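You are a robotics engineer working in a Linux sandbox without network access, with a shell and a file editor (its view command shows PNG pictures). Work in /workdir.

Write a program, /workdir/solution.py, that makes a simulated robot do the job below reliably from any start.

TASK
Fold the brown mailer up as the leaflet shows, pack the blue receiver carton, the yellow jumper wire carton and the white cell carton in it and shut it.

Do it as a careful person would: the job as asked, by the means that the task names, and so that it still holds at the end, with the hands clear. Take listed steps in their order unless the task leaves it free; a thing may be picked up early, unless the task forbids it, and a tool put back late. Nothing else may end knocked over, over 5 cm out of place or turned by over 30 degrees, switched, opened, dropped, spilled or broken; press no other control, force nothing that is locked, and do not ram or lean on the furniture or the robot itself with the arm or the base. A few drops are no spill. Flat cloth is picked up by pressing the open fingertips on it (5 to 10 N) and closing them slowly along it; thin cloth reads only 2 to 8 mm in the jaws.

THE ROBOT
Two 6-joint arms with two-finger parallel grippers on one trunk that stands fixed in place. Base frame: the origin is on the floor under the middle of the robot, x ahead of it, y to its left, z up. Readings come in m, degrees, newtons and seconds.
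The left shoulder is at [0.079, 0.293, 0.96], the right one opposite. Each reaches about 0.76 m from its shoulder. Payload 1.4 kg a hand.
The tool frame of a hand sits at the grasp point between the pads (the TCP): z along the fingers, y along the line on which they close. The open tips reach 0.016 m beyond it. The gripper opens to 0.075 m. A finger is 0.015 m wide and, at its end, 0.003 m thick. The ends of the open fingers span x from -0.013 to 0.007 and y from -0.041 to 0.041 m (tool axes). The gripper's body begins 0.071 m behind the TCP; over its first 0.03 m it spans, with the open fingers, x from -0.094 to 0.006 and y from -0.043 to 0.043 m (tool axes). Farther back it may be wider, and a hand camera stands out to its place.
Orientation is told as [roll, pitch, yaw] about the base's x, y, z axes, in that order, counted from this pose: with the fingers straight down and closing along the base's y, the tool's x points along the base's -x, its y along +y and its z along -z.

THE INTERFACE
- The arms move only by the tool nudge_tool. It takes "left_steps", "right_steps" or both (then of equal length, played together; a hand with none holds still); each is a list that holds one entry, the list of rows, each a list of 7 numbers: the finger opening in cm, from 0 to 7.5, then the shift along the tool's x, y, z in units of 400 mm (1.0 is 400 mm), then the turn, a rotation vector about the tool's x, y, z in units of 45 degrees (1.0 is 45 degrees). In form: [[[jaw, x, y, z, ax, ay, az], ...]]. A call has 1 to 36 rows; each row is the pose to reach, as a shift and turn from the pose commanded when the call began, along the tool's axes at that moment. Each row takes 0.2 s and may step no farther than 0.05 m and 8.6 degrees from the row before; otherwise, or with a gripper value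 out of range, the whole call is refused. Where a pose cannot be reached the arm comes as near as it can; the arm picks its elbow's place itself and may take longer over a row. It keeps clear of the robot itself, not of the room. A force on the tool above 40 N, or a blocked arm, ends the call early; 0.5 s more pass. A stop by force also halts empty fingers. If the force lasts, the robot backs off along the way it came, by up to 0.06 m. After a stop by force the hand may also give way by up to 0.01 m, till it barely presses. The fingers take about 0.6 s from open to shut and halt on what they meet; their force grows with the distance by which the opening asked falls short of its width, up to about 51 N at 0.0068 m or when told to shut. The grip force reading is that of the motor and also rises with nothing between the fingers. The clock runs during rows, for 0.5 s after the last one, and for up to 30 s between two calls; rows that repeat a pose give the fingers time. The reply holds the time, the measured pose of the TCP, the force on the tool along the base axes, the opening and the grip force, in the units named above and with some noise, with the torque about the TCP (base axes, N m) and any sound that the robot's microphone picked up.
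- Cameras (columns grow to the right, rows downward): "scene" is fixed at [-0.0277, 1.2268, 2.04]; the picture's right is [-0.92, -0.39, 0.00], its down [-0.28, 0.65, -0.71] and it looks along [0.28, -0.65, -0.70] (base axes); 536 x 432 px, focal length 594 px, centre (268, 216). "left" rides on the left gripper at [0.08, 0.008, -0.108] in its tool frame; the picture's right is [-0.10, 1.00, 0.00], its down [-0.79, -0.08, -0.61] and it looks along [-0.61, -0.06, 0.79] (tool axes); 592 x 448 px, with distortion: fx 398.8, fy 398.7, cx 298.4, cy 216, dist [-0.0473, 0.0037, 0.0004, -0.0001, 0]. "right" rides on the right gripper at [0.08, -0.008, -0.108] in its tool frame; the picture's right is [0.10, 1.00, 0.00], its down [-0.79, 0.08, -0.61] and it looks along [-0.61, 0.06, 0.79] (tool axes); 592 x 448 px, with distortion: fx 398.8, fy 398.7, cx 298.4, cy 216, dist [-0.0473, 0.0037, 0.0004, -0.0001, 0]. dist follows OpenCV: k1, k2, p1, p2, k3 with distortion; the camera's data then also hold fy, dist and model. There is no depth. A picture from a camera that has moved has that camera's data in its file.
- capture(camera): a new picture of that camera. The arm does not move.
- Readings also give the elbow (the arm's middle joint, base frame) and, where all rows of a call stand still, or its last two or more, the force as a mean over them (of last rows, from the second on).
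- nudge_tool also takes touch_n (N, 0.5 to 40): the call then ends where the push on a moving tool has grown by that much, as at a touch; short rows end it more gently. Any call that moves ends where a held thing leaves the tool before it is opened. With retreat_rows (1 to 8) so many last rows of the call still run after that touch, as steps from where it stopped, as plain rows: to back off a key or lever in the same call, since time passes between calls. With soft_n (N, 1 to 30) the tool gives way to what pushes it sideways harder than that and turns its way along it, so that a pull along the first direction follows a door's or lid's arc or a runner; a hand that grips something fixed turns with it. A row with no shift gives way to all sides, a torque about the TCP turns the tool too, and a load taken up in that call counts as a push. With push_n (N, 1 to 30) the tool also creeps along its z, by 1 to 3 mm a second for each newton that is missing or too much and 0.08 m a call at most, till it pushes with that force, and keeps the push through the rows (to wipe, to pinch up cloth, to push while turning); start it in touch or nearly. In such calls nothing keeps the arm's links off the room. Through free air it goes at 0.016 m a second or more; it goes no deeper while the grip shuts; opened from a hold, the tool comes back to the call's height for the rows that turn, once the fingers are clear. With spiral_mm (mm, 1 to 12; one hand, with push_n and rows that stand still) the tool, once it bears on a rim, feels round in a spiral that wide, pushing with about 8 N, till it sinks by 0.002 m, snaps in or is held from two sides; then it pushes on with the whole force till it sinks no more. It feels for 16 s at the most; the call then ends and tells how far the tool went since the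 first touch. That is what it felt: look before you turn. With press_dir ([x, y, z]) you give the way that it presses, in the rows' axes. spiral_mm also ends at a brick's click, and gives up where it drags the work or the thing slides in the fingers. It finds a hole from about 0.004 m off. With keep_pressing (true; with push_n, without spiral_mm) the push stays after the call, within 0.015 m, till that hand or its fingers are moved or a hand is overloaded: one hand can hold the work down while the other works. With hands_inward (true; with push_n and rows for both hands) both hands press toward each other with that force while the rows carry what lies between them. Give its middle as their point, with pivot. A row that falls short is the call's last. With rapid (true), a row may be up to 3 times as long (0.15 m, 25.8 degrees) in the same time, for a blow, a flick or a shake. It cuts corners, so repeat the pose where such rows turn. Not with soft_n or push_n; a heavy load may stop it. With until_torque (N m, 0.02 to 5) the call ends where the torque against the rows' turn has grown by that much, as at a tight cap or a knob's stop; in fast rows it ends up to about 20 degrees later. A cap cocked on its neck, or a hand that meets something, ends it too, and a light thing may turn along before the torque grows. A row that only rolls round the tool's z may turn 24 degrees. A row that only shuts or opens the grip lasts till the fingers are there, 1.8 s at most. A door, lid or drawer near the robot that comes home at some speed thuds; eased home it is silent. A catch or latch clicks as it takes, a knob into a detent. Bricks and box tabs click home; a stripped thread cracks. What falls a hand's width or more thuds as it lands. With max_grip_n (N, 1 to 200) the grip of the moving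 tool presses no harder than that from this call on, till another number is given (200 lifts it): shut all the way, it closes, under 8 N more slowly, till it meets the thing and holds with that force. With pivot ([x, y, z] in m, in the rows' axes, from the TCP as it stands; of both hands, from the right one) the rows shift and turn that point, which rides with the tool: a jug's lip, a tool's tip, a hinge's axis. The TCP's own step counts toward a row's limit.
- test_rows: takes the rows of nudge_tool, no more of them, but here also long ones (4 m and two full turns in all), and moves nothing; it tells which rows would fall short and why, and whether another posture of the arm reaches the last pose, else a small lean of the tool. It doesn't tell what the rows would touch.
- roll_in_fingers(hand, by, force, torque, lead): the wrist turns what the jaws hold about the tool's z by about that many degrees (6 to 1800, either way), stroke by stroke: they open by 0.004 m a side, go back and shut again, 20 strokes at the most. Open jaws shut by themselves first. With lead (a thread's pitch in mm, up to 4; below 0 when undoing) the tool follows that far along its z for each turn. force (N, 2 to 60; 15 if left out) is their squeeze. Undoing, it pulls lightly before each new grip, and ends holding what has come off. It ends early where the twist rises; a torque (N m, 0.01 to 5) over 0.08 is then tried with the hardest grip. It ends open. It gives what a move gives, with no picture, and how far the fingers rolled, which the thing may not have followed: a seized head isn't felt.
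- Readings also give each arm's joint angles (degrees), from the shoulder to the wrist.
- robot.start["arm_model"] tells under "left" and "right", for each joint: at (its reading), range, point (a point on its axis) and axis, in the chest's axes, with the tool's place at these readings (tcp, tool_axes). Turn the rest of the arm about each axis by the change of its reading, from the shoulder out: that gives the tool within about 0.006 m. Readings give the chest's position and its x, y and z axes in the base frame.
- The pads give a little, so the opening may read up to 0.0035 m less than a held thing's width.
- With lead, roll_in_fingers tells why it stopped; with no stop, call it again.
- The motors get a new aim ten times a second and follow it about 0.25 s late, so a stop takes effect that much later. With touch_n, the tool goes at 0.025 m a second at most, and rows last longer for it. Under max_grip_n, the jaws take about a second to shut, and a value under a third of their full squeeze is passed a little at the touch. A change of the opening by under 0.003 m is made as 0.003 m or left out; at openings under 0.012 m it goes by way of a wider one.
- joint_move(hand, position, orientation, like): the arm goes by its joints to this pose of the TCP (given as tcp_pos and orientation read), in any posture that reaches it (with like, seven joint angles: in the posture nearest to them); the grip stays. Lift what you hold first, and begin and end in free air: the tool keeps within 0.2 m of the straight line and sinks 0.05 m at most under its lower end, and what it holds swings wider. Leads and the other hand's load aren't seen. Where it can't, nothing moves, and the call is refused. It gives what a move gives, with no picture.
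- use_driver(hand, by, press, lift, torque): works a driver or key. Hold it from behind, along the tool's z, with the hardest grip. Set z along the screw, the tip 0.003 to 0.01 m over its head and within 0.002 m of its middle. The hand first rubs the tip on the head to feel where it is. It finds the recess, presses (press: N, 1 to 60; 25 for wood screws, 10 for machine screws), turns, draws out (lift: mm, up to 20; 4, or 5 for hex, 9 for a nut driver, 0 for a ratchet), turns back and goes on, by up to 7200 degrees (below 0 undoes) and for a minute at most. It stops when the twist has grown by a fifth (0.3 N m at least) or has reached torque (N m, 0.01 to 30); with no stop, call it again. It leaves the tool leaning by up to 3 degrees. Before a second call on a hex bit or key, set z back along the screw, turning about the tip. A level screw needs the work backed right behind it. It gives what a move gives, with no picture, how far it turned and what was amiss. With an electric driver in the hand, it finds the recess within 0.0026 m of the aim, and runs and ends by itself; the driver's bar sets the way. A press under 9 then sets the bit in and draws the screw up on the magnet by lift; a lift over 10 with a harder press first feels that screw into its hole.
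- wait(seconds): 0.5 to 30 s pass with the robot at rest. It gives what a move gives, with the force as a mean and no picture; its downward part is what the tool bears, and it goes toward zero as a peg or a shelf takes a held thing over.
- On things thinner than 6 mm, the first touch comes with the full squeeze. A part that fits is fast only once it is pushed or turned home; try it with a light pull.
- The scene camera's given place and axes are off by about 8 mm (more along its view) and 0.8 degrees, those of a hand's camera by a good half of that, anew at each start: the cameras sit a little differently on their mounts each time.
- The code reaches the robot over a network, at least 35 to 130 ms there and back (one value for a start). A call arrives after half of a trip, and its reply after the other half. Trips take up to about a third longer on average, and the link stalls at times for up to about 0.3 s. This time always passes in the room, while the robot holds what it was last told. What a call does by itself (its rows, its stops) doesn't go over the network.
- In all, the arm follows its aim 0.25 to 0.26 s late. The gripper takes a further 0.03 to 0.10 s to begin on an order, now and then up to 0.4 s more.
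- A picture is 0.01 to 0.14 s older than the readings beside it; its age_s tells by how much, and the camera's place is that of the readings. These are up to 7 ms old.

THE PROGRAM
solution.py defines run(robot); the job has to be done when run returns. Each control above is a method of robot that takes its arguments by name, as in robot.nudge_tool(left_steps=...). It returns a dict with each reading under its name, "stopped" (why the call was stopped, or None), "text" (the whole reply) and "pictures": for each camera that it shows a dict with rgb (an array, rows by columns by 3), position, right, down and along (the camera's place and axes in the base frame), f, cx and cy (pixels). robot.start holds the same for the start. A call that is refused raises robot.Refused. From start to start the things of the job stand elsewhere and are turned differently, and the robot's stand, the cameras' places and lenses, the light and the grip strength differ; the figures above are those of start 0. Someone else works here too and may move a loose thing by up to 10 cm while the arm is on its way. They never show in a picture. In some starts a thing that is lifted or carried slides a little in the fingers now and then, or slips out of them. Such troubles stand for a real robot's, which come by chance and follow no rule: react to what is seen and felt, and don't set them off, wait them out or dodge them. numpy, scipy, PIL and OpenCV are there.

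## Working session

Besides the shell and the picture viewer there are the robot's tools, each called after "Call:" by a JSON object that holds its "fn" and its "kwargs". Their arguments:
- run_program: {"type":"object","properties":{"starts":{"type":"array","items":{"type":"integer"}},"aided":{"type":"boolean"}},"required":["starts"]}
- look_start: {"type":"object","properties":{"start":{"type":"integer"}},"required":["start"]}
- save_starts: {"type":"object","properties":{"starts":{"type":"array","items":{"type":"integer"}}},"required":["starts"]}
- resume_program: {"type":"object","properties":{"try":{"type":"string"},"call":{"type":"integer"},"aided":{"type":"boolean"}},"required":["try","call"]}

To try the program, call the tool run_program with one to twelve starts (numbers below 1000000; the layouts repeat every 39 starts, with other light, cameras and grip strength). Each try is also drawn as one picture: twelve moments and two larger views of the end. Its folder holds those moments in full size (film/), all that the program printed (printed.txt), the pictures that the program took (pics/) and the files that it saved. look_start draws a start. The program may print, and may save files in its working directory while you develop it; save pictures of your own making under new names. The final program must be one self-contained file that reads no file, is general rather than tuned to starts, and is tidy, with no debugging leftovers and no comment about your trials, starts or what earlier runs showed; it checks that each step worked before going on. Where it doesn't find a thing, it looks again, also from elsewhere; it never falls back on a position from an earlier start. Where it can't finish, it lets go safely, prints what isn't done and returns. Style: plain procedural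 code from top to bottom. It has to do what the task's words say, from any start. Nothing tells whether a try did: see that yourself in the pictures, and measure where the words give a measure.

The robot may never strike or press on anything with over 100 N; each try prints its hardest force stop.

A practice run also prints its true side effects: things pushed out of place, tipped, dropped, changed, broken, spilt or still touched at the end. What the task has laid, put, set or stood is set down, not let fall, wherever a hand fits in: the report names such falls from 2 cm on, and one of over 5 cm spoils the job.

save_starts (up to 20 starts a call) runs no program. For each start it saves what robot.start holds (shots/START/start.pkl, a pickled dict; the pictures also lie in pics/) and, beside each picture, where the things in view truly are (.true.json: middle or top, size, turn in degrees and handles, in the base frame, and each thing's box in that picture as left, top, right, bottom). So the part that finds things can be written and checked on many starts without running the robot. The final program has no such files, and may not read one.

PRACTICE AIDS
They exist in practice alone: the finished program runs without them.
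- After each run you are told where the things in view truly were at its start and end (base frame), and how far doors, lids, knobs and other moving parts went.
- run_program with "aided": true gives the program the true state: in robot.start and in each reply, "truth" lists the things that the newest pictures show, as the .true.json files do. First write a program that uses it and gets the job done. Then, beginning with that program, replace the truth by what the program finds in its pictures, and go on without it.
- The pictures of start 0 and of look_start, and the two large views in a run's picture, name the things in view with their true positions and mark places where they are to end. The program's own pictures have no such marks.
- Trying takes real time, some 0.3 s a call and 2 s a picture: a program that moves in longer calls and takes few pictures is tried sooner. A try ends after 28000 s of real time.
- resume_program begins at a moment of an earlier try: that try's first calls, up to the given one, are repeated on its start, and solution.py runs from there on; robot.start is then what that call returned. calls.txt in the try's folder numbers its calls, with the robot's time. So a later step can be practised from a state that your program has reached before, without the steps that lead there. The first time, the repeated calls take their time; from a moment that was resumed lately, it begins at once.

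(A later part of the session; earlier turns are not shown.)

```bash
cd /workdir && cat src/d_fold.py src/g_lid.py
```

```text
# ----------------------------------------------------------------- folding
# A bench frame stands on the table under the mailer with x ahead. Points on it are told as
# (ahead, outward, up), outward being the side of the hand concerned.

OTHER = {"left": "right", "right": "left"}
SIGN = {"left": "-", "right": "+"}


def bench_of(box=None):
    box = world["box"] if box is None else box
    quarters = np.round(heading(box) / (np.pi / 2))
    return box @ frame(turn(-Z * quarters * np.pi / 2))


def mirror(hand):
    return np.diag([1.0, -SIDE[hand], 1.0])


def hand_at(hand, bench, point, lean=0.0, pitch=0.0, yaw=0.0, touch=(0, 0, 0)):
    """The pose that puts a point of the hand at a point of the bench, the wrist leaning outward."""
    axes = spin(X, -lean) @ spin(Z, yaw) @ spin(Y, pitch) @ DOWN
    flip = mirror(hand)
    return bench @ frame(flip @ axes @ flip, flip @ (np.asarray(point, float) - axes @ touch))


def push(hand, bench, inward=0.0, down=0.0):
    return bench[:3, :3] @ mirror(hand) @ (0, -inward, -down)


def backed_off(pose, distance):
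    return pose @ frame(origin=(0, 0, -distance))


def room_for(pose, jaw):
    """How far the hand's hull in this pose stays from the mailer."""
    corners = hand_corners(jaw)
    points = place(pose, (corners[:, None] * 2 + corners).reshape(-1, 3) / 3)
    poses, rooms = panel_poses(world["box"], world["angles"]), []
    for name, (_, _, _, outline) in PANELS.items():
        local = place(np.linalg.inv(poses[name]), points)
        rooms.append(np.linalg.norm(local - np.clip(local, (*outline.min(0), 0), (*outline.max(0), BOARD)), axis=1).min())
    return min(rooms)


def travel_round(hand, pose, jaw=None, rest=0):
    """Takes a hand to a pose, by a detour where the mailer stands in its way."""
    @lru_cache(None)
    def leg(first, last):
        q = arms[hand]["q"] if first is None else solve(hand, stops[first], 0.5)
        path = joint_path(hand, q, pose if last is None else stops[last])
        return min(room_for(step, opening) for step in path), path

    begin, opening = arms[hand]["goal"], arms[hand]["jaw"] if jaw is None else jaw
    x, y = world["box"][:2, 3]
    side = np.clip(y - SIDE[hand] * 0.23, -0.2, 0.4)
    stops = [tool((x + ahead, side, TABLE + 0.13), 10 * SIDE[hand], pitch) for ahead, pitch in ((-0.07, -15), (0.13, -30))]
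    stops += [frame(end[:3, :3], (end[0, 3] - back, across, max(end[2, 3], TABLE + height))) for end in (begin, pose)
              for back, across, height in ((0.035, side, 0.11), (0.035, end[1, 3], 0.11), (0, end[1, 3], 0.27))]
    stops = [stop for stop in stops if fits(hand, stop, 1)]
    enough, ways = min(0.025, room_for(pose, 0.075) - 0.004, room_for(begin, opening) - 0.004), []
    for order in (order for count in range(3) for order in permutations(range(len(stops)), count)):
        rooms, paths = zip(*map(leg, (None, *order), (*order, None)))
        ways.append((min(rooms), sum(paths, [])))
        if min(rooms) > enough:
            break
    best = max(way[0] for way in ways); log("TIGHT way" if best < 0.012 else "way", hand, len(ways), round(best, 3)) if len(ways) > 1 or best < 0.012 else 0
    follow(hand, max(ways, key=lambda way: way[0])[1], 0.22, jaw, rest)


def stand_by(*hands):
    """Takes hands to their sides of the mailer, from where their cameras see it."""
    for hand in hands:
        pose = hand_at(hand, flat_frame(*world["place"], 0), (-0.08, 0.2, 0.19), 12, -17, -45)
        if gap(arms[hand]["goal"], pose)[0] > 1e-4:
            travel_round(hand, pose, None if hand == "right" and world["carrying"] else 0.075, rest=2)


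def withdraw():
    """Takes both hands off the work, the way their fingers point."""
    for hand in HANDS:
        synchronise(hand)
        pose, width = arms[hand]["goal"], world["reply"][hand + "_grip_width"]
        if pose[2, 3] < TABLE + 0.17 or room_for(pose, width) < 0.03:
            with suppress(Hindered):
                if not (hand == "right" and world["carrying"]):
                    go(hand, pose, jaw=min(0.075, width + 0.025 * (width > 0.001)), rest=2)
                go(hand, backed_off(shifted(pose, 0.01 * Z), 0.07), speed=0.08)
    world["holder"] = None


def look(hand, *panels):
    """Finds the mailer anew, and the angles of these panels; where a hand doesn't see it, the other one looks."""
    if locate(hand, panels):
        return
    free_front()
    for looker in (OTHER[hand], hand):
        travel_round(OTHER[looker], park_pose(OTHER[looker]))
        stand_by(looker)
        if locate(looker, panels):
            return stand_by(*HANDS)
    raise Unfinished("the mailer is lost from sight")


def angle_of(panel):
    return world["angles"].get(panel, 0.0)


def work(hand, step, panels, least=0, done=None):
    """Does a step and looks at the panels that it moves, until the first of them is folded far enough."""
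    done = done or (lambda: angle_of(panels[0]) >= least)
    for _ in range(3):
        if done():
            return
        try:
            step(hand)
            stand_by(hand)
        except Hindered as trouble:
            log("HINDERED", step.__name__, trouble)
            withdraw()
            stand_by(*HANDS)
        look(hand, *panels)
        if not done(): log("AGAIN", step.__name__)
    if not done():
        raise Unfinished(f"the mailer's panel '{panels[0]}' doesn't stay folded")


def on_arc(hinge, radius, angle, ahead=0.0, proud=0.004):
    """A point just outside a panel that turns up about a crease which runs ahead."""
    cos, sin = np.cos(np.radians(angle)), np.sin(np.radians(angle))
    return ahead, hinge + radius * cos + proud * sin, BOARD / 2 + radius * sin - proud * cos


def hold_down(hand, bench, point, lean, pitch, high=0.08):
    """Presses the shut fingers on the card and leaves them there."""
    def at(height):
        return hand_at(hand, bench, (*point, height), lean, pitch)

    travel(hand, at(high), 0.0, rest=2)
    go(hand, at(0.015), rest=1)
    go(hand, at(0.005), (at(0.004), -16 * Z), speed=0.04, rest=2)


def let_go(hand, high=0.08):
    pose = arms[hand]["goal"]
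    go(hand, pose, shifted(pose, 0.02 * Z), speed=0.05)
    go(hand, shifted(pose, high * Z))


def get_under(hand, bench, edge, jaw, squeeze):
    """Lifts a panel's cut edge by friction, then tips the outer finger under it."""
    first = np.degrees(np.arcsin(0.006 / jaw))

    def at(out, up, lean=first, pitch=0.0, yaw=-8.0):
        return hand_at(hand, bench, (0, edge + out, up), lean, pitch, yaw, (-0.005, jaw / 2, 0))

    travel(hand, at(0.010, 0.06), jaw, rest=2)
    go(hand, at(0.010, 0.01), rest=2)
    settle(hand)
    go(hand, at(0.008, 0.001), (at(0.006, 0), push(hand, bench, 0, 4)), speed=0.03, rest=1)
    force = push(hand, bench, squeeze, 0)
    go(hand, (at(0, 0), push(hand, bench, 4, 4)), (at(0, 0), push(hand, bench, 7, 4)), (at(0, 0), force), speed=0.03, rest=1)
    go(hand, (at(-0.001, 0.018), force), speed=0.03, rest=1)
    go(hand, (at(-0.001, 0.018, first, -30), force), (at(-0.001, 0.018, 20, -30, 0), force),
       (at(-0.001, 0.018, 40, -30, 0), 0.7 * force), at(-0.014, 0.016, 50, -15, 0), speed=0.03, rest=1)


def across(hand, bench, angle):
    """The way in which a panel with a crease that runs ahead is pushed at this angle."""
    return push(hand, bench, np.sin(np.radians(angle)), -np.cos(np.radians(angle)))


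def swing(hand, stages, force=2.0, limit=9.0):
    """Follows a panel through stages (pose, way to push, opening), with as much force as it takes to keep up."""
    for pose, along, jaw in stages:
        for _ in range(4):
            go(hand, (pose, force * along), speed=0.06, jaw=jaw, rest=1)
            lag = (pose - true_pose(hand))[:3, 3] @ along
            trace(hand, force, lag)
            levers = jacobian_at(hand, arms[hand]["q"])[:3].T @ along
            before, force = force, np.clip(force + 0.7 * lag / np.sum(levers ** 2 / STIFFNESS), 0, limit)
            if lag < 0.007 or before == limit:
                break
    return force


# ----------------------------------------------------- front and back walls
# The blank is first turned until its lid points to the left.

PRESS_SPOTS = np.array([(x * side, y, 0) for side in (1, -1)
                        for x, y in ((0.11, -0.083), (0.125, 0), (0.11, 0.083), (0.105, 0.175), (0.19, 0))])
BLANK_MIDDLE = np.array([0.0, 0.05, 0.0])


def turning_path(blank, count=25):
    """Poses that turn the blank about its own middle while they take it to the work place."""
    angle = heading(blank) - 2 * np.pi * (heading(blank) > np.radians(150))
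    begin, end = place(blank, BLANK_MIDDLE)[:2], world["place"] + BLANK_MIDDLE[:2]
    return [flat_frame(*(begin + share * (end - begin)), angle * (1 - share)) @ frame(origin=-BLANK_MIDDLE)
            for share in np.linspace(0, 1, count)]


def pressing_pose(hand, blank, spot, height):
    point = place(blank, spot)
    pitch = np.interp(point[0], (0.28, 0.34, 0.5, 0.6), (5, -12, -15, -35))
    return hand_at(hand, flat_frame(*point[:2], 0), (0, 0, height), 20, pitch)


def stroke(path, press=9.0):
    """Slides the flat blank along a path under the shut fingers of both hands."""
    stages = path[0], path[len(path) // 2], path[-1]
    points = np.array([place(blank, PRESS_SPOTS) for blank in stages])
    usable = {hand: [i for i, spot in enumerate(PRESS_SPOTS) if points[:, i, 0].min() > world["near"] + 0.02
                     and all(fits(hand, pressing_pose(hand, blank, spot, 0.003)) for blank in stages)] for hand in HANDS}
    pairs = [(np.clip(points[:, i, 1] - points[:, j, 1], 0, 0.24).min() - 0.3 * np.abs(points[:, (i, j), 0] - 0.42).max(), i, j)
             for i in usable["left"] for j in usable["right"] if (points[:, i, 1] - points[:, j, 1]).min() > 0.14]
    if not pairs:
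        return False
    spots = dict(zip(HANDS, PRESS_SPOTS[list(max(pairs)[1:])]))
    log("stroke", spots)

    def at(hand, blank, height=0.003):
        return pressing_pose(hand, blank, spots[hand], height)

    def drag(hand, a, b):
        step = (at(hand, b) - at(hand, a))[:3, 3]
        return at(hand, b), press * (0.6 * step / (np.linalg.norm(step) + 1e-4) - Z)

    for hand in HANDS:
        travel(hand, at(hand, path[0], 0.07), 0.0)
    move({hand: [at(hand, path[0], 0.015)] for hand in HANDS}, rest=1)
    move({hand: [at(hand, path[0], 0.004), (at(hand, path[0]), -press * Z)] for hand in HANDS}, 0.04, rest=2)
    move({hand: [drag(hand, a, b) for a, b in zip(path, path[1:])] for hand in HANDS}, 0.3, rest=2)
    move({hand: [(at(hand, path[-1]), -2 * Z), at(hand, path[-1], 0.02), at(hand, path[-1], 0.07)] for hand in HANDS}, 0.08)
    world["box"] = path[-1]
    return True


def turn_blank():
    """One stroke toward the work place, as long a one as the hands can make."""
    first = turning_path(world["box"])
    turns = max(1, np.ceil(abs(wrap(heading(first[1]) - heading(first[0]))) * 24 / np.radians(48)))
    for count in (turns, turns + 1, 2 * turns + 1):
        if stroke(turning_path(world["box"], int(16 * count + 1))[:17]):
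            break
    else:
        raise Unfinished("the hands can't slide the mailer to the work place")
    stand_by(*HANDS)
    look("right")


def blank_in_place():
    return np.linalg.norm(world["box"][:2, 3] - world["place"]) < 0.018 and abs(heading(world["box"])) < np.radians(9)


def wall_stage(hand, bench, angle, ahead, leans):
    """The shut fingers on the outside of the front or back wall."""
    pose = hand_at(hand, bench, on_arc(0.054, 0.05, angle, ahead), np.clip(115 - angle, *leans), -10)
    return pose, across(hand, bench, angle), 0.0


def place_blank():
    """Makes room for the folding and brings the flat blank to the work place."""
    for _ in range(9):
        if blank_in_place():
            return
        try:
            clear_cartons()
            turn_blank()
        except Hindered as trouble:
            log("HINDERED place", trouble)
            withdraw()
            stand_by(*HANDS)
            look("right")
    raise Unfinished("the blank can't be slid to the work place")


def raise_back_wall(hand):
    """Swings lid and back wall up by the tuck's edge, then folds the wall well past upright and holds it there."""
    def edge(angle, out=0.0):
        return hand_at(hand, bench, on_arc(0.054, 0.213 + out, angle, 0, 0.0015), 48, -15, 0, (0, 0.0375, 0))

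    def stage(angle):
        return wall_stage(hand, bench, angle, 0, (25, 65))

    if angle_of("back") < 6:
        place_blank()
    bench, begin = bench_of(), max(5.0, angle_of("back") - 6)
    hold_down("right", bench, (0, 0.035), 52, -10)
    if angle_of("back") < 6:
        get_under(hand, bench, 0.2815, 0.075, 5.5)
    else:
        travel(hand, edge(begin, 0.05))
    go(hand, *[edge(angle) for angle in np.linspace(begin, 115, 12)], speed=0.1, rest=3)
    mark("raised", hand)
    go(hand, *[edge(angle) for angle in np.linspace(115, 44, 6)], edge(44, 0.04), speed=0.1)
    go(hand, hand_at(hand, bench, (0, 0.26, 0.09), 55, -12), jaw=0.0, rest=3)
    go(hand, backed_off(stage(42)[0], 0.1), stage(42)[0], speed=0.1)
    swing(hand, [stage(angle) for angle in (55, 70, 85, 100, 112, 124, 134, 142, 148, 152)], 1, 9)
    mark("over", hand)
    for _ in range(4):
        world["robot"].wait(seconds=30)
    go(hand, *[stage(angle)[0] for angle in np.linspace(135, 66, 8)], backed_off(stage(66)[0], 0.08), speed=0.08)
    world["angles"]["back"] = 80.0
    let_go("right", 0.05)
    go(hand, hand_at(hand, bench, (-0.02, 0.22, 0.12), 30, -10))
    stand_by("right")


def raise_front_wall(hand):
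    """Tips the blank by its lid to get the fingers under the front wall, and folds that like the back wall."""
    def lid(angle, radius=0.195):
        return hand_at("left", bench, on_arc(0.054, radius, angle, 0, -0.004), 0, -10)

    def stage(angle):
        return wall_stage(hand, bench, angle, 0.04, (55, 62))

    def low(out, up):
        return hand_at(hand, bench, (0.04, out, up), 62, -10)

    bench = bench_of()
    travel(hand, low(0.15, 0.06), 0.0)
    travel_round("left", hand_at("left", bench, (0, 0.17, 0.27), 10, -20), 0.0)
    go("left", lid(96, 0.26), lid(96))
    go("left", *[lid(angle) for angle in np.linspace(96, 52, 10)], speed=0.08, rest=2)
    mark("tipped", "left")
    go(hand, low(0.13, 0.012), low(0.102, 0.005), rest=1)
    settle(hand)
    go("left", *[lid(angle) for angle in np.linspace(52, 100, 10)], speed=0.08, rest=2)
    hold_down("left", bench, (-0.025, 0.012), 2, -26)
    swing(hand, [stage(angle) for angle in np.arange(15, 146, 10)], 4)
    mark("over", hand)
    world["robot"].wait(seconds=25)
    go(hand, *[stage(angle)[0] for angle in np.linspace(140, 66, 8)], backed_off(stage(66)[0], 0.05), speed=0.06)
    world["angles"]["front"] = 83.0
    stand_by(hand)
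    let_go("left", 0.11)
# ----------------------------------------------------------------- the lid
# Angles of the lid and the tuck are counted from upright, toward the robot.

LID_CREASE = np.array([0.055, 0.0, 0.0647])


def leaning(angle):
    """The directions along a panel and out of its outer face."""
    axes = spin(Y, -angle)
    return axes[:, 2], axes[:, 0]


def hold_side(hand):
    """Presses the shut fingers on the top of a side wall, clear of the lid's way."""
    def at(up):
        return hand_at(hand, bench, (-0.035, 0.0885, up), 30, -25)

    bench = bench_of()
    travel(hand, backed_off(at(0.08), 0.06), 0.0)
    go(hand, at(0.076), rest=1)
    settle(hand)
    go(hand, at(0.067), (at(0.066), -(18 if hand == "left" else 13) * Z), speed=0.03, rest=2)


def leave(hand, distance=0.07):
    pose = arms[hand]["goal"]
    go(hand, pose, backed_off(shifted(pose, 0.01 * Z), 0.01), speed=0.05)
    go(hand, backed_off(shifted(pose, 0.01 * Z), distance))
    stand_by(hand)


def tuck_grip(bench, angle, out=0.048):
    corner = LID_CREASE + 0.1048 * leaning(-1)[0]
    return bench @ frame(spin(Y, -angle), corner) @ hand_at("right", np.eye(4), (0, out, 0.028), 0, -85, -90)


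def crease_tuck(hand):
    """Takes the tuck by its right end and turns it down about its crease."""
    if not stands_at(*HOLDS[hand][1][:2], 0.02, 8):
        held_for(hand)
    free_front()
    look("left")
    hold_side("left")
    stand_by(hand)
    look(hand)
    bench, begin = bench_of(), angle_of("tuck")
    travel(hand, tuck_grip(bench, begin, 0.15), 0.04)
    go(hand, tuck_grip(bench, begin), speed=0.1, rest=1)
    settle(hand)
    log(pinch(hand, tuck_grip(bench, begin)))
    twist = np.r_[0, 0, 0, -0.2 * bench[:3, 1]]
    go(hand, *[(tuck_grip(bench, angle), twist) for angle in np.linspace(begin, 95, 13)[1:]], rest=1)
    mark("tuck", hand)
    go(hand, *[tuck_grip(bench, angle) for angle in np.linspace(95, 55, 6)])
    go(hand, tuck_grip(bench, 55), jaw=0.03, rest=2)
    go(hand, tuck_grip(bench, 55, 0.17))
    world["angles"]["tuck"] = 48.0
    stand_by(hand)
    leave("left")


def fold_wing(hand):
    def stage(angle):
        pose, way, jaw = flap_stage(hand, bench, 0.0793, 1, angle, 0.043, 0.12, 52,
                                    np.interp(angle, (0, 50, 130, 160), (-13, -20, -40, -50)))
        return shifted(pose, 0.002 * bench[:3, 0]), way, jaw

    bench = held_for(hand)
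    beside(hand)
    fold_flap(hand, stage, [backed_off(stage(-35)[0], 0.07), stage(-35)[0]], 159 if angle_of("wing" + SIGN[hand]) < 60 else 168)
    world["angles"]["wing" + SIGN[hand]] = 93.0


def across_lid(bench, point, roll):
    """The left hand with its jaws along the line ahead and its wrist rolled toward the robot."""
    return bench @ frame(spin(Y, -roll), point) @ tool((0, 0, 0), -90, -25) @ frame(origin=(-0.005, 0, 0))


def on_corner(bench, lid, tuck, radius=0.04):
    """The near fingertip on the tuck, the far one on the lid; the pose, the force it takes and the opening."""
    near = LID_CREASE + 0.1048 * leaning(lid)[0] + np.array([radius, 0.0015]) @ leaning(lid + tuck)
    roll = np.interp(lid, (0, 35, 60), (8, 10, 32))
    jaw = (0.002 + radius * np.sin(np.radians(tuck))) / np.cos(np.radians(lid - roll))
    jaw += np.interp(tuck, (75, 100), (0.012, 0))
    pose = across_lid(bench, near + spin(Y, -roll) @ X * jaw / 2, roll)
    force = -np.interp(tuck, (50, 100), (0.5, 4.3)) * leaning(lid + tuck)[1] - np.interp(lid, (25, 45), (0, 2.4)) * leaning(lid)[1]
    return pose, bench[:3, :3] @ force, jaw


def on_lid(bench, lid, jaw, roll, radius=0.07):
    """The far fingertip on the lid."""
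    far = LID_CREASE + np.array([radius, 0.0015]) @ leaning(lid)
    return across_lid(bench, far - spin(Y, -roll) @ X * jaw / 2, roll), -3.5 * bench[:3, :3] @ leaning(lid)[1], jaw


def steer(hand, stages, extra, plane, limit):
    """Follows stages (pose, force, opening), adding the force within a plane that keeps the tips on their way."""
    for pose, force, jaw in stages:
        go(hand, (pose, force + extra), speed=0.06, jaw=jaw, rest=1)
        lag = (pose - true_pose(hand))[:3, 3]
        levers = jacobian_at(hand, arms[hand]["q"])[:3]
        extra = extra + 0.4 * np.linalg.solve(levers / STIFFNESS @ levers.T + 0.002 * np.eye(3), lag)
        extra -= plane * (extra @ plane)
        extra *= min(1, limit / np.linalg.norm(extra))
    return extra


def shut_lid(hand):
    """Brings the lid down with one finger while the other bends the tuck in behind the front wall."""
    hold_side("right")
    stand_by(hand)
    look(hand)
    bench = bench_of()
    first = on_corner(bench, 0, 45)[0]
    travel(hand, shifted(first, 0.04 * Z + 0.08 * bench[:3, 1]), 0.045)
    go(hand, shifted(first, 0.04 * Z), shifted(first, 0.01 * Z), rest=1)
    settle(hand)
    extra = np.zeros(3)
    for part in (((3, 55), (8, 65), (14, 75), (20, 85), (26, 94), (32, 102), (38, 108)), ((44, 112), (50, 113), (55, 113)),
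                 ((59, 113),), ((63, 112),)):
        extra = steer(hand, [on_corner(bench, lid, tuck) for lid, tuck in part], extra, bench[:3, 1], 2.5)
        mark("l%d" % part[-1][0], hand)
    steer(hand, [on_lid(bench, *stage) for stage in ((66, 0.05, 32), (70, 0.056, 25), (74, 0.06, 15), (79, 0.06, 8),
                                                     (85, 0.06, 0), (90, 0.06, 0))], np.zeros(3), bench[:3, 1], 8)
    go(hand, (on_lid(bench, 90, 0.06, 0)[0], -12 * Z), rest=2)
    mark("pressed", hand)
    world["robot"].wait(seconds=30)
    let_go(hand)
    world["angles"].update(lid=90.0, tuck=90.0)
    stand_by(hand)
    leave("right")
```

```bash
cd /workdir && cat src/f_pack.py dev.py build.py dry.py lg.sh
```

```text
# ------------------------------------------------------ moving the cartons

GRIP = tool((0.002, 0, 0.007), 0, -33)
PACKING_PLACE = np.array([0.42, 0.07])


def footprint(name, pose):
    length, width, _ = CARTONS[name]
    return place(pose, np.array([(1, 1, 0), (-1, 1, 0), (-1, -1, 0), (1, -1, 0)]) * (length, width, 0) / 2)[:, :2]


def room_from(polygons, point):
    """How far a point lies outside the nearest of some polygons."""
    return -max([cv2.pointPolygonTest(np.float32(corners), (float(point[0]), float(point[1])), True)
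                 for corners in polygons] + [-1.0])


def other_footprints(name):
    return [footprint(other, pose) for other, pose in world["cartons"].items() if other != name]


def outline_at(box):
    return place(box, np.c_[OUTLINE, np.zeros(len(OUTLINE))])[:, :2]


def viewing_pose(point):
    """A pose from which the right hand's camera looks down at a point of the table, or None."""
    for pitch in (10, 0, -10, 20, -20, -30):
        for yaw in (0, 30, -30, 60):
            pose = looking_pose("right", np.r_[point, TABLE], 0.3, bearing("right", point) + yaw, pitch)
            corners = place(pose, hand_corners())
            if (corners[:, 2].min() > TABLE + 0.06 and corners[:, 0].max() < 0.62 + 0.5 * max(0, -point[1])
                    and fits("right", pose) and room_for(pose, 0.075) > 0.02):
                return pose
    return None


def find_cartons(*names):
    """Looks for cartons where they were last, then over the table from place to place."""
    missing, last = list(names), [world["cartons"][name][:2, 3] for name in names if name in world["cartons"]]
    places = [np.array((x, y)) for y in (-0.12, -0.22, 0.0, 0.12, 0.24) for x in (0.33, 0.5, 0.66, 0.23)]
    for point in last + sorted(places, key=lambda point: np.linalg.norm(point - last[0]) if last else 0):
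        pose = viewing_pose(point)
        if pose is None:
            continue
        travel_round("right", pose, 0.075, rest=2)
        view = take("right")
        for name in list(missing):
            found = spot_carton(view, name, point, 0.17)
            if found is not None:
                world["cartons"][name] = found
                missing.remove(name)
        if not missing:
            return
    raise Unfinished(f"the {missing[0]} carton isn't found")


def dragging_pose(point, twist):
    """The shut fingertips at a point, with the wrist leaning so that the arm can follow, or None."""
    distance = np.linalg.norm((point - arms["right"]["point"][0])[:2])
    for lean in (0, 5, -5, 10, -10, 15, -15, 30, 45):
        pitch = np.interp(distance, (0.3, 0.5, 0.7), (0, -20, -50)) + lean
        pose = tool(point, bearing("right", point) * np.clip((distance - 0.3) / 0.2, 0, 1), pitch) @ frame(spin(Z, twist))
        lowest = place(pose, np.vstack([GRIPPER_BODY, GRIPPER_CAMERA]))[:, 2].min()
        if pitch < 37 and lowest > TABLE + 0.02 and fits("right", pose):
            return pose @ frame(origin=(np.clip(0.06 * pose[2, 0], -0.006, 0.005), 0, 0))
    return None


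def drag_path(name, goals, obstacles):
    """Poses that slide a carton to the nearest of some places to which the way is free."""
    begin = world["cartons"][name][:3, 3] + CARTONS[name][2] * Z
    obstacles = obstacles + other_footprints(name)

    def cost(goal):
        way = [min(room_from(obstacles, begin[:2] + share * (goal - begin[:2])), 0.045) for share in np.linspace(0, 1, 9)]
        return np.linalg.norm(goal - begin[:2]) + 10 * (way[0] - min(way)) + 10 * max(0, 0.06 - room_from(obstacles, goal))

    step = np.r_[min(goals, key=cost) - begin[:2], 0]
    for twist in (0, -75):
        path = [dragging_pose(begin + share * step - 0.006 * unit(step + 1e-9), twist) for share in np.linspace(0, 1, 5)]
        if all(pose is not None for pose in path):
            return path
    raise Unfinished(f"the {name} carton is out of reach")


def touch_down(pose, press):
    """Lowers the right hand from just over a pose till it bears on something; tells how much higher that is than the pose."""
    go("right", shifted(pose, 0.012 * Z), speed=0.08, rest=1)
    settle("right")
    rise = 0.0
    for _ in range(3):
        go("right", (shifted(pose, rise * Z), -press * Z), speed=0.01, rest=2)
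        rise, before = (true_pose("right") - pose)[2, 3], rise
        if rise > before - 0.002:
            break
    log("touch", round(rise * 1000, 1))
    return rise


def look_closely(name):
    """Corrects a carton's place by a picture from close by; tells whether it is there."""
    found = spot_carton(take("right"), name, world["cartons"][name][:2, 3], 0.025, TABLE + 0.002 * np.arange(-5, 3))
    if found is not None:
        world["cartons"][name] = flat_frame(*found[:2, 3], heading(found))
    return found is not None


def drag(name, path):
    """Slides a carton over the table under the shut fingertips and finds it there."""
    log("drag", name, path[0][:3, 3], path[-1][:3, 3])
    planned, step = world["cartons"][name], (path[-1] - path[0])[:3, 3]
    travel_round("right", shifted(path[0], 0.07 * Z), 0.075)
    go("right", shifted(backed_off(path[0], 0.02), 0.01 * Z), rest=2)
    look_closely(name)
    path = [shifted(pose, (world["cartons"][name] - planned)[:3, 3]) for pose in path]
    go("right", shifted(path[0], 0.03 * Z), jaw=0.0, rest=4)
    rise = touch_down(path[0], 4) * Z
    go("right", *[(shifted(pose, rise), 2 * unit(step + 1e-9) - 4 * Z) for pose in path], speed=0.06, rest=2)
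    go("right", (shifted(path[-1], rise), -Z), shifted(path[-1], 0.025 * Z), speed=0.06)
    go("right", shifted(path[-1], 0.07 * Z))
    world["cartons"][name] = shifted(world["cartons"][name], step)
    find_cartons(name)


def free_places():
    """Places on the right of the table to which a carton may be slid."""
    return [np.array((x, y)) for x in np.arange(max(world["near"] + 0.04, 0.25), min(world["far"] - 0.02, 0.68), 0.015)
            for y in np.arange(world["right"], -0.02, 0.015)]


def clear_cartons():
    """Slides every carton out of the room that the mailer and the hands need for the folding."""
    x, y = world["place"]
    needed = [outline_at(box) for box in turning_path(world["box"], 13)]
    needed.append(np.array([(x - 0.12, y), (x - 0.2, y - 0.1), (x - 0.1, y - 0.22), (x + 0.16, y - 0.22), (x + 0.24, y - 0.1), (x + 0.2, y)]))
    for _ in range(9):
        rooms = {name: min(room_from(needed, corner) for corner in footprint(name, pose)) for name, pose in world["cartons"].items()}
        crowding = [name for name in rooms if rooms[name] < 0.004]
        if not crowding:
            return
        goals = [goal for goal in free_places() if room_from(needed, goal) > 0.046]
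        if not goals:
            break
        name = min(crowding, key=lambda name: world["cartons"][name][1, 3])
        drag(name, drag_path(name, goals, [outline_at(world["box"])]))
    raise Unfinished("there is no room to fold the mailer")


def walls_outline(margin=0.0):
    corners = np.array([(1, 1, 0), (-1, 1, 0), (-1, -1, 0), (1, -1, 0)]) * (0.0925 + margin, 0.056 + margin, 0)
    return place(world["box"], corners)[:, :2]


def grasp_of(name, place_at=None, spare=0.0):
    """The carton's frame, where it lies or at another place, turned to suit the hand's usual grip; or None."""
    lying = world["cartons"][name]
    lying = lying if place_at is None else flat_frame(*place_at, heading(lying))
    for half in sorted((0, 180), key=lambda half: abs(wrap(heading(lying) + np.radians(half - 45)))):
        carton = lying @ frame(spin(Z, half))
        poses = [shifted(carton @ GRIP, (-spare, 0, height)) for height in (0, 0.045, 0.09)]
        tips = place(carton, [(0, side * (CARTONS[name][1] / 2 + 0.013), 0) for side in (1, -1)])
        if (min(room_from(other_footprints(name), tip) for tip in tips) > 0.01 + spare
                and all(fits("right", pose, 6 + 400 * spare) and room_for(pose, 0.075) > 0.01 + spare for pose in poses)):
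            return carton
    return None


def in_hand():
    return bool(world["carrying"]) and abs(world["reply"]["right_grip_width"] - CARTONS[world["carrying"]][1]) < 0.006


def check_grip():
    if not in_hand():
        raise Hindered("the carton isn't in the hand")


def pick(name):
    """Takes a carton from the table, unless a close look shows that it lies badly for that."""
    travel_round("right", shifted(grasp_of(name) @ GRIP, 0.09 * Z), 0.075)
    go("right", grasp_of(name) @ shifted(GRIP, (-0.015, 0, 0.035)), rest=2)
    there = look_closely(name)
    if not there or grasp_of(name) is None:
        go("right", shifted(arms["right"]["goal"], 0.05 * Z))
        return there or find_cartons(name)
    pose = grasp_of(name) @ GRIP
    go("right", shifted(pose, 0.035 * Z), shifted(pose, 0.02 * Z), jaw=CARTONS[name][1] + 0.022, rest=1)
    pose = shifted(pose, touch_down(shifted(pose, -0.004 * Z), 2) * Z)
    go("right", pose, speed=0.03, rest=1)
    settle("right")
    world["carrying"] = name
    log("picked", name, pinch("right", pose, 20))
    check_grip()
    go("right", shifted(pose, 0.09 * Z), speed=0.12)
    check_grip()


def in_mailer(across, up):
    """The grip of a carton over the mailer's floor; higher up it keeps away from the lid."""
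    ahead = np.interp(up, (0.012, 0.07, 0.09), (0.005, -0.006, -0.035))
    return bench_of() @ frame(origin=(ahead, across, BOARD + up)) @ GRIP


def enter(across):
    travel_round("right", in_mailer(across, 0.09), None if world["carrying"] else 0.0, rest=1)
    go("right", in_mailer(across, 0.075), speed=0.08, rest=1)
    settle("right")


def free_spot(name):
    """Where across the mailer there is most room for a carton, and how much is left beside it there."""
    def room(across):
        return min([max(span.min() - across, across - span.max()) for span in spans] + [1.0])

    spans = [footprint(other, pose)[:, 1] for other, pose in world["packed"].items()]
    half = CARTONS[name][1] / 2
    across = max(np.linspace(0.051 - half, half - 0.051, 65), key=room)
    return across, room(across) - half


def set_down(name):
    """Lowers the carton in the hand on the mailer's floor and lets go of it."""
    across = world.pop("gap", free_spot(name)[0])
    enter(across)
    check_grip()
    rise = touch_down(in_mailer(across, 0), 2.5)
    mark("down", "right", ("right",))
    world["carrying"] = None
    go("right", in_mailer(across, rise), jaw=CARTONS[name][1] + 0.004, rest=3)
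    go("right", *[in_mailer(across, up) for up in (0.03, 0.07, 0.09)], speed=0.1)


def spread(name):
    """Opens the fingers between the cartons in the mailer to make room for another."""
    across = world["gap"] = free_spot(name)[0]
    floor = bench_of() @ tool((0.019, across, BOARD + 0.003), 0, -41)
    enter(across)
    go("right", shifted(floor, 0.03 * Z), speed=0.1, rest=1)
    settle("right")
    pose = shifted(floor, (touch_down(floor, 2) + 0.003) * Z)
    for jaw in np.linspace(0.012, CARTONS[name][1] - 0.001, 4):
        go("right", pose, jaw=jaw, rest=1)
    go("right", pose, jaw=0.025, rest=1)
    go("right", shifted(floor, 0.03 * Z), in_mailer(across, 0.07), in_mailer(across, 0.09), speed=0.1)


def move_mailer(x, y):
    if not stands_at(x, y, 0.015, 7):
        bring_mailer(x, y, 0.044)
    if gap(arms["left"]["goal"], park_pose("left"))[0] > 1e-4:
        travel_round("left", park_pose("left"))


def fetch():
    """Gets one of the cartons that are left into the hand, or slides it to where that can be done."""
    handy = PACKING_PLACE + (-0.02, -0.195)
    name = min(world["cartons"], key=lambda name: (grasp_of(name, None, 0.004) is None, np.linalg.norm(world["cartons"][name][:2, 3] - handy)))
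    if grasp_of(name, None, 0.004) is not None:
        return pick(name)
    goals = [goal for goal in free_places() if goal[0] < 0.5 and goal[1] < -0.09 and grasp_of(name, goal, 0.012) is not None]
    if not goals:
        raise Unfinished(f"there is no place at which the {name} carton can be picked up")
    path = drag_path(name, goals, [walls_outline()])
    if min(room_for(shifted(pose, up * Z), 0.0) for pose in path for up in (0, 0.07)) < 0.015:
        move_mailer(*PACKING_PLACE + (0, 0.14))
    drag(name, path)


def look_inside(unsure=None):
    """Finds the mailer and what lies in it from above; a carton that is not seen there is sought on the table."""
    travel_round("right", bench_of() @ tool((-0.033, -0.058, 0.14), 90, -5, -6), 0.075, rest=2)
    if not locate("right", ()):
        raise Hindered("the mailer isn't where it was")
    view = take("right")
    for name in {*world["packed"], unsure} - {None}:
        for floor in TABLE + BOARD + np.array([0, 0.01, 0.018]):
            found = spot_carton(view, name, world["box"][:2, 3], 0.075, [floor], 0.45)
            if found is not None and room_from([walls_outline()], found[:2, 3]) < -0.012:
                world["packed"][name] = np.linalg.inv(bench_of()) @ found
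                world["cartons"].pop(name, None)
                break
    cartons()
    if unsure in world["cartons"]:
        find_cartons(unsure)


def pack():
    """Lays two cartons side by side on the mailer's floor, pushes them apart and lays the third between them."""
    unsure, spreads = None, 3
    for _ in range(24):
        try:
            if not world["carrying"]:
                move_mailer(*PACKING_PLACE)
                look_inside(unsure)
                unsure, left = None, list(world["cartons"])
                if not left:
                    return travel_round("right", park_pose("right"), 0.075)
                if len(left) == 1 and free_spot(left[0])[1] < 0.001 and spreads:
                    spreads -= 1
                    spread(left[0])
                else:
                    fetch()
            if world["carrying"]:
                unsure = world["carrying"]
                set_down(unsure)
        except Hindered as trouble:
            log("HINDERED pack", trouble)
            unsure = None if in_hand() else world["carrying"] or unsure
            world["carrying"] = world["carrying"] if in_hand() else None
            withdraw()
            stand_by("left")
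            look("left")
    raise Unfinished("not packed: " + ", ".join(f"the {name} carton" for name in world["cartons"]))
# ---- development helpers (not part of the final program)
import pickle,os,sys,time as _time,traceback
np.set_printoptions(precision=4,suppress=True,linewidth=200)
_LOG=open('log.txt','a')
def log(*a): print(*a,file=_LOG,flush=True)
class Proxy:
    def __init__(s,robot,n=0): s.r=robot;s.n=n;s.start=robot.start;s.Refused=robot.Refused;s.truth={}
    def __getattr__(s,name):
        f=getattr(s.r,name)
        def call(**k):
            s.n+=1; r=f(**k)
            for t in r.get('truth') or []: s.truth[t['name']]=dict(t,n=s.n)
            x=[l for l in r['text'].split('\n') if not l.startswith(('stops so far','time_s','left_','right_','chest','taken','left joints allow','right joints allow'))]
            if (x or r.get('stopped')) and name!='test_rows': log('  !',s.n,r.get('stopped') or '',' / '.join(x)[:300])
            return r
        return call
def checkpoint(name):
    n=world['robot'].n
    pickle.dump((n,dict({k:v for k,v in world.items() if k!='robot'},_truth=world['robot'].truth),arms),open(f'ck_{name}.pkl','wb')); log('CK',name,n)
def restore(robot,run,name):
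    import glob
    runs=run if isinstance(run,(list,tuple)) else [run]
    cands=[pickle.load(open(f,'rb')) for r in runs for f in glob.glob(f'/workdir/runs/{r if isinstance(r,str) else "%03d"%r}*/ck_{name}.pkl') if os.path.dirname(f)!=os.getcwd()]
    def far(c): return abs(c[1]['reply']['time_s']-robot.start['time_s'])*0.01+sum(np.abs(np.array(c[1]['reply'][h+'_joint angles'])-robot.start[h+'_joint angles']).sum() for h in HANDS)
    n,w,a=min(cands,key=far); log('restored',n,round(far((n,w,a)),2))
    world.update(w);arms.update(a);world['robot']=Proxy(robot,n);world['robot'].truth=world.pop('_truth',{});[world.setdefault(k,v) for k,v in dict(carrying=None,holder=None,rolled=[]).items()]
    world['packed']=world['packed'] or {}
    for v in arms.values(): v['force']=np.r_[v['force'],np.zeros(6-len(v['force']))]
_SN=[0]
def snap(tag,*cams):
    out=[]
    for c in cams or ('scene',):
        v=take(c);_SN[0]+=1;out.append(v)
        cv2.imwrite(f's{_SN[0]:03d}_{tag}_{c[0]}.png',v['rgb'][:,:,::-1])
    log(tag,angles()); return out
def angles():
    T=world['robot'].truth; n=world['robot'].n
    s=' '.join(''.join(w[0] for w in k.split()[2:])+('d' if k.endswith('lid') else '')+('g' if k.endswith('wing') else '')+'=%.0f'%t['now'] for k,t in sorted(T.items()) if 'now' in t and t['n']>n-4 and abs(t['now'])>0.6)
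    m=T.get('brown mailer')
    return s+(f" | {m['centre']} {m['yaw']} t{m['tilt']}" if m else '')
def where(hand,B=None):
    p=true_pose(hand); g=arms[hand]['goal']
    if B is not None: p=np.linalg.inv(B)@p; g=np.linalg.inv(B)@g
    return f"{hand[0]} at {np.round(p[:3,3]*1000,1)} goal {np.round(g[:3,3]*1000,1)} dq {np.round(np.degrees(inverse(hand,arms[hand]['sent'],arms[hand]['q'])[0]-read_joints(hand)),1)} F {world['reply'][hand+'_contact_force']}"
def test(paths):
    to_tcp=frame(origin=-TIP);steps={}
    for hand,poses in paths.items():
        back=np.linalg.inv(arms[hand]['sent']@to_tcp);rows=[]
        for pose in poses:
            q=inverse(hand,pose,arms[hand]['q'])[0]; step=back@forward(hand,q-arms[hand]['offset'])@to_tcp
            rows.append(np.r_[100*arms[hand]['jaw'],step[:3,3]/0.4,turn_of(step[:3,:3])/np.radians(45)].tolist())
        steps[hand+'_steps']=[rows]
    return world['robot'].test_rows(**steps)['text']
def low(hand,pose,jaw): return (place(pose,grippts(hand,jaw))[:,2].min()-TABLE)*1000
_move=move
def move(paths,speed=0.15,jaw=None,rest=0,**o):
    for hand,poses in paths.items():
        j=jaw.get(hand) if isinstance(jaw,dict) else jaw; j=arms[hand]['jaw'] if j is None else j
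        for k,p in enumerate(poses):
            p=p[0] if isinstance(p,tuple) else p
            z=low(hand,p,max(j,arms[hand]['jaw']) if k==0 else j)
            if z<-2.5: log(f'  ?? {hand} stop {k} is {z:.0f} mm under the table')
    _move(paths,speed,jaw,rest,**o)
    c=clearance(read_joints('left')+arms['left']['offset'],arms['left']['jaw'],read_joints('right')+arms['right']['offset'],arms['right']['jaw'])
    d=clearance(*[v for h in HANDS for v in (inverse(h,arms[h]['sent'],arms[h]['q'])[0],arms[h]['jaw'])])
    if c[0]<0.015 or d[0]<0.025: log(f'  ?? arms {c[0]*1000:.0f} mm apart {c[1]} {c[2]}; commanded {d[0]*1000:.0f} {d[1]} {d[2]}')
def mark(tag,hand=None,cams=None):
    if hand: log('   ',where(hand,bench_of()))
    snap(tag,*(cams or ('scene',)))
def raw_box():
    T=world['robot'].truth; m=T['brown mailer']; yaw=np.radians(m['yaw']); P=[(0,0)];Q=[m['centre'][:2]]
    for k,p in (('front wall',(0,-0.054)),('back wall',(0,0.054)),('left outer wall',(-0.0909,0)),('right outer wall',(0.0909,0))):
        t=T.get('brown mailer '+k)
        if t and t['n']==m['n']: P.append(p);Q.append(t['pivot'][:2])
    P=np.array(P);Q=np.array(Q)
    f=least_squares(lambda v:np.r_[((P@turn(Z*v[2])[:2,:2].T+v[:2])-Q).ravel()/0.0003,(v[2]-yaw)/0.005],np.r_[Q[0],yaw]).x
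    return flat_frame(*f)
def true_box(): return world['corr']@raw_box()
NAMES={'front':'front wall','back':'back wall','lid':'lid','tuck':'tuck flap'}
for _s,_w in (('+','right'),('-','left')):
    NAMES.update({'front ear'+_s:_w+' front ear','back ear'+_s:_w+' back ear','wing'+_s:_w+' lid wing','outer'+_s:_w+' outer wall','top'+_s:_w+' wall top','inner'+_s:_w+' inner wall'})
def true_angles():
    T=world['robot'].truth; return {k:T['brown mailer '+v]['now'] for k,v in NAMES.items() if 'brown mailer '+v in T}
def keep(tag,views,**more):
    _SN[0]+=1; n=world['robot'].n
    for v in views: cv2.imwrite(f"s{_SN[0]:03d}_{tag}_{v['name'][0]}.png",v['rgb'][:,:,::-1])
    pickle.dump(dict(tag=tag,views=views,world={k:v for k,v in world.items() if k not in('robot','views','reply')},arms=arms,box=true_box() if AIDED() else None,angles=true_angles(),
        cartons={c:true_carton(c) for c in CARTONS if AIDED() and any(k.startswith(c) for k in world['robot'].truth)},truth=world['robot'].truth,n=n,**more),open(f'k{_SN[0]:03d}.pkl','wb'))
AIDED=lambda: 'corr' in world and bool(world['robot'].truth)
_take=take; LAST={}
def take(name):
    LAST[name]=_take(name); return LAST[name]
_locate=locate
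def locate(hand,names):
    prior=dict(box=world['box'],angles=dict(world['angles'])); ok=_locate(hand,names); now=dict(box=world['box'],angles=world['angles'])
    for v in LAST.values(): v.pop('planes',None)
    world.update(prior); keep('look',[LAST[hand],LAST['scene']],names=names,est=now); world.update(now)
    T=true_angles() if AIDED() else {}; s=''
    if AIDED(): s=f"err {np.round((world['box']-true_box())[:2,3]*1000,1)} {np.degrees(wrap(heading(world['box'])-heading(true_box()))):.1f}"
    log('look',hand[0],'' if ok else 'NOT FOUND',' '.join(f"{n}={angle_of(n):.0f}/{T.get(n,np.nan):.0f}" for n in names),s,'moved',np.round((world['box']-prior['box'])[:2,3]*1000))
    return ok
_spot=spot_carton
def spot_carton(view,name,middle,reach,floors=(TABLE,),least=0.55):
    p=_spot(view,name,middle,reach,floors,least)
    if not view.get('kept'): view['kept']=1; keep('carton',[view],name=name)
    if p is not None:
        s=''
        if AIDED() and any(k.startswith(name) for k in world['robot'].truth): T=true_carton(name); s=f"err {np.round((p-T)[:2,3]*1000,1)} {(np.degrees(heading(p)-heading(T))+90)%180-90:.1f}"
        log('carton',name,np.round(p[:3,3],3),s)
    return p
def stages(robot,run=None,after=None,last='shut'):
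    if run: restore(robot,run,after)
    else: set_up(Proxy(robot))
    try:
        for s in STAGES[STAGES.index(after)+1 if after else 0:STAGES.index(last)+1]:
            globals()['stage_'+s](); checkpoint(s)
    except Exception: log(traceback.format_exc()[-900:]); snap('fail','scene','left','right')
def guarded(f):
    def run(robot):
        try: f(robot)
        except Exception: log(traceback.format_exc()[-600:]); snap('fail','scene','left','right')
    return run
TRACE=[0]
def trace(hand,force,lag):
    if not TRACE[0]: return
    take('scene'); take(hand); a=true_angles(); B=np.linalg.inv(bench_of()); log(' '.join(f'{k}={a[k]:.0f}' for k in TRACE[0]),f'    f={force:.1f} lag={lag*1000:.1f}',np.round((B@true_pose(hand))[:3,3]*1000),np.round((B@arms[hand]['goal'])[:3,3]*1000))
def true_carton(name):
    t=[v for k,v in world['robot'].truth.items() if k.startswith(name)][0]
    return world['corr']@flat_frame(*t['centre'][:2],np.radians(t['yaw']+90))
def cartons():
    if not AIDED(): return [log('   ',n,'est',np.round(p[:2,3]*1000),round(np.degrees(heading(p)))) for n,p in world['packed'].items()]
    B=np.linalg.inv(bench_of(true_box()))
    for n in world['packed']:
        t=[v for k,v in world['robot'].truth.items() if k.startswith(n)][0]; c=B@true_carton(n)
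        log('   ',n,np.round(c[:2,3]*1000),round(np.degrees(heading(c))),t['centre'][2],t['tilt'],'est',np.round(world['packed'][n][:2,3]*1000),round(np.degrees(heading(world['packed'][n]))),'age',world['robot'].n-t['n'])
def fine(tag):
     a=true_angles(); log(tag,' '.join(f'{k}={v:.1f}' for k,v in a.items() if abs(v)>3 and k[:3] in ('top','inn','bac') and 'ear' not in k),'w',[world['reply'][h+'_grip_width'] for h in HANDS],'clicks',world['clicks'])
def found_box():
    if 'brown mailer' not in world['robot'].truth: return
    world['corr']=world['box']@np.linalg.inv(raw_box()); log('absolute',np.round((world['box']-raw_box())[:2,3]*1000,1),round(np.degrees(heading(world['corr'])),2))
def resume(robot,run,last='shut'):
    import glob
    def far(f):
        c=pickle.load(open(f,'rb')); return abs(c[1]['reply']['time_s']-robot.start['time_s'])*0.01+sum(np.abs(np.array(c[1]['reply'][h+'_joint angles'])-robot.start[h+'_joint angles']).sum() for h in HANDS)
    fs=[f for s in STAGES for f in glob.glob(f'/workdir/runs/{run}*/ck_{s}.pkl') if os.path.dirname(f)!=os.getcwd()]
    stages(robot,run,os.path.basename(min(fs,key=far))[3:-4],last)
def restore_k(robot,run,k):
    import glob
    d=pickle.load(open(glob.glob(f'/workdir/runs/{run}*/k{k:03d}.pkl')[0],'rb')); world.update(d['world']); arms.update(d['arms'])
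    world.update(robot=Proxy(robot,d['n']),reply=robot.start,views=[]); world['robot'].truth=d['truth']; log('restored',d['n']); return d
def watch(*hands):
    global send
    _s=send
    def send(aims,**k):
        try: _s(aims,**k)
        finally:
            for h in hands:
                if h in aims: log(world['robot'].n,where(h),np.degrees(read_joints(h)+arms[h]['offset']-arms[h]['q']).round(1),world['reply'][h+'_ft_torque'])
import sys,glob
def lib(): return '\n\n'.join(open(f).read() for f in sorted(glob.glob('/workdir/src/*.py')))
if __name__=='__main__':
    files=sys.argv[1:] or ['shape.py','dev.py','e.py']
    open('/workdir/solution.py','w').write(lib()+''.join('\n\n'+open('/workdir/'+f).read() for f in files))
# kinematic dry run: margins of commanded poses per stage/function
exec(open('off.py').read())
import inspect,sys
exec(open('dev.py').read().replace("_LOG=open('log.txt','a')","_LOG=open('/tmp/dry.log','w')"))
move=_move
REC={}
class Fake:
    Refused=RuntimeError; n=0; truth={}
    def wait(s,**k): pass
def setreply():
    r=world['reply']=dict(world['reply'])
    for h in HANDS:
        q=arms[h]['q']-arms[h]['offset']; P=forward(h,q); r[h+'_tcp_pos']=place(P,-TIP); r[h+'_orientation']=Rotation.from_matrix(P[:3,:3]@DOWN).as_euler('xyz',degrees=True)
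        a=np.zeros(7); a[JOINTS]=np.degrees(q); r[h+'_joint angles']=a; r[h+'_grip_width']=CARTONS[world['carrying']][1] if h=='right' and world['carrying'] else max(arms[h]['jaw'],0.0025)
    r['stopped']=None; r['text']=''
CQ={}
def play(aims,**o):
    names=[f.function for f in inspect.stack()][1:]
    names=[n for n in names if n not in('send','move','go','travel','swing','steer','settle','pinch','<module>','dry','<listcomp>','travel_round','work')][::-1]
    key='/'.join(names[:1]+names[1:][-2:]).replace('stage_','')
    R=REC.setdefault(key,{'J':(99,''),'x':(9,''),'A':(9,''),'E':(999,'')})
    n=min(36,len(next(iter(aims.values()))))
    for k in range(n):
        for h,rows in aims.items():
            pose,jaw=rows[k]; q,miss=inverse(h,pose,CQ.get(h,arms[h]['q'])); CQ[h]=q; arms[h]['sent'],arms[h]['jaw']=pose,jaw
            m=np.degrees(np.minimum(q-arms[h]['range'][:,0],arms[h]['range'][:,1]-q)); R['J']=min(R['J'],(round(m.min()),h[0]+'J%d'%(m.argmin()+1)))
            R['E']=min(R['E'],(round(np.degrees(q[2])) if miss<1e-3 else -round(miss*1000),h[0]))
            P=place(pose,np.vstack([GRIPPER_BODY,GRIPPER_CAMERA])); 
            d=np.hypot(np.maximum(P[:,0]-0.155,0),np.maximum(P[:,2]-0.87,0))+np.minimum(np.maximum(P[:,0]-0.155,P[:,2]-0.87),0); R['x']=min(R['x'],(round(d.min(),3),h[0]))
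        if k%3==0 or k==n-1:
            c=clearance(*[v for h in HANDS for v in (CQ.get(h,arms[h]['q']),arms[h]['jaw'])]); R['A']=min(R['A'],(round(c[0],3),c[1]+'/'+c[2]))
    if 'latch' in names: world['clicks']+=1
    setreply(); return ''
def adopt_pose(h): return forward(h,read_joints(h))
def mark(*a): pass
def fine(*a): pass
def checkpoint(*a): pass
def keep(*a,**k): pass
def cartons(): pass
def take(n): pass
def look(*a,**k): pass
def look_carton(*a,**k): pass
def look_flat(): pass
def calibrate_again(): return True
def find_cartons(*n):
    for k in n: travel_round('right',viewing_pose(world['cartons'][k][:2,3]),0.075)
def spot_carton(view,name,middle,reach,floors=(TABLE,),least=0):
    if reach==0.025: return world['cartons'][name]
    n=list(world['packed']).index(name) if name in world['packed'] else len(world['packed'])
    return bench_of()@flat_frame(0.004,((0.03,-0.032,0) if not REC.get('packed/pack/spread') else (0.052,-0.05,0))[n],0,BOARD)
def locate(*a): return True
def dry(stages_,x=0.43,lim=(10,0.03,0.04,50),prep=None):
    begin(2); world['robot']=Fake(); REC.clear(); CQ.clear()
    world.update(box=flat_frame(x,0.13,0),place=np.array([x,0.13]),angles={},rolled=[],near=0.2,far=0.7,right=-0.15)
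    world['cartons']={n:flat_frame(a,-0.14,0.3) for n,a in zip(CARTONS,(0.36,0.45,0.54))}
    for h in HANDS: travel(h,park_pose(h))
    if prep: prep()
    REC.clear()
    for s in stages_: globals()['stage_'+s]()
    for k,R in REC.items():
        t=[f"{a}={R[a][0]} {R[a][1]}" for a,l in zip('JxAE',lim) if R[a][0]<l]
        if t: print(k,' | '.join(t))
    print([l for l in open('/tmp/dry.log').read().split('\n') if 'way' in l])
_pinch=pinch
def pinch(h,p,f=200):
    _pinch(h,p,f)
    return 0.0025 if inspect.stack()[1].function!='pick' else CARTONS[inspect.stack()[1].frame.f_locals['name']][1]
if __name__=='__main__': dry(STAGES[2:],float(sys.argv[1]))
#!/bin/bash
# lg.sh [run prefix] : compact logs of all tries of a run (default: newest)
r=${1:-$(ls /workdir/runs | tail -1 | cut -c1-3)}
for d in /workdir/runs/${r}*; do echo "== $(basename $d)"
sed -E 's/ +/ /g; /^ [lr] at/d; s/ rbe=(89|90)//; s/ rfe=(89|90)//; s/ lbe=(89|90)//; s/ lfe=(89|90)//; s/ row=90//; s/ low=90//; s/; the commanded pose.*//; /^ File|^ [a-z_]+\(|^ raise|^Trace|^$|^way/d' $d/log.txt | grep -Ev "${V:-^XXX}" | grep -E "${G:-.}" | cut -c1-${W:-170} | tail -${N:-200}; tail -5 $d/printed.txt; done
```

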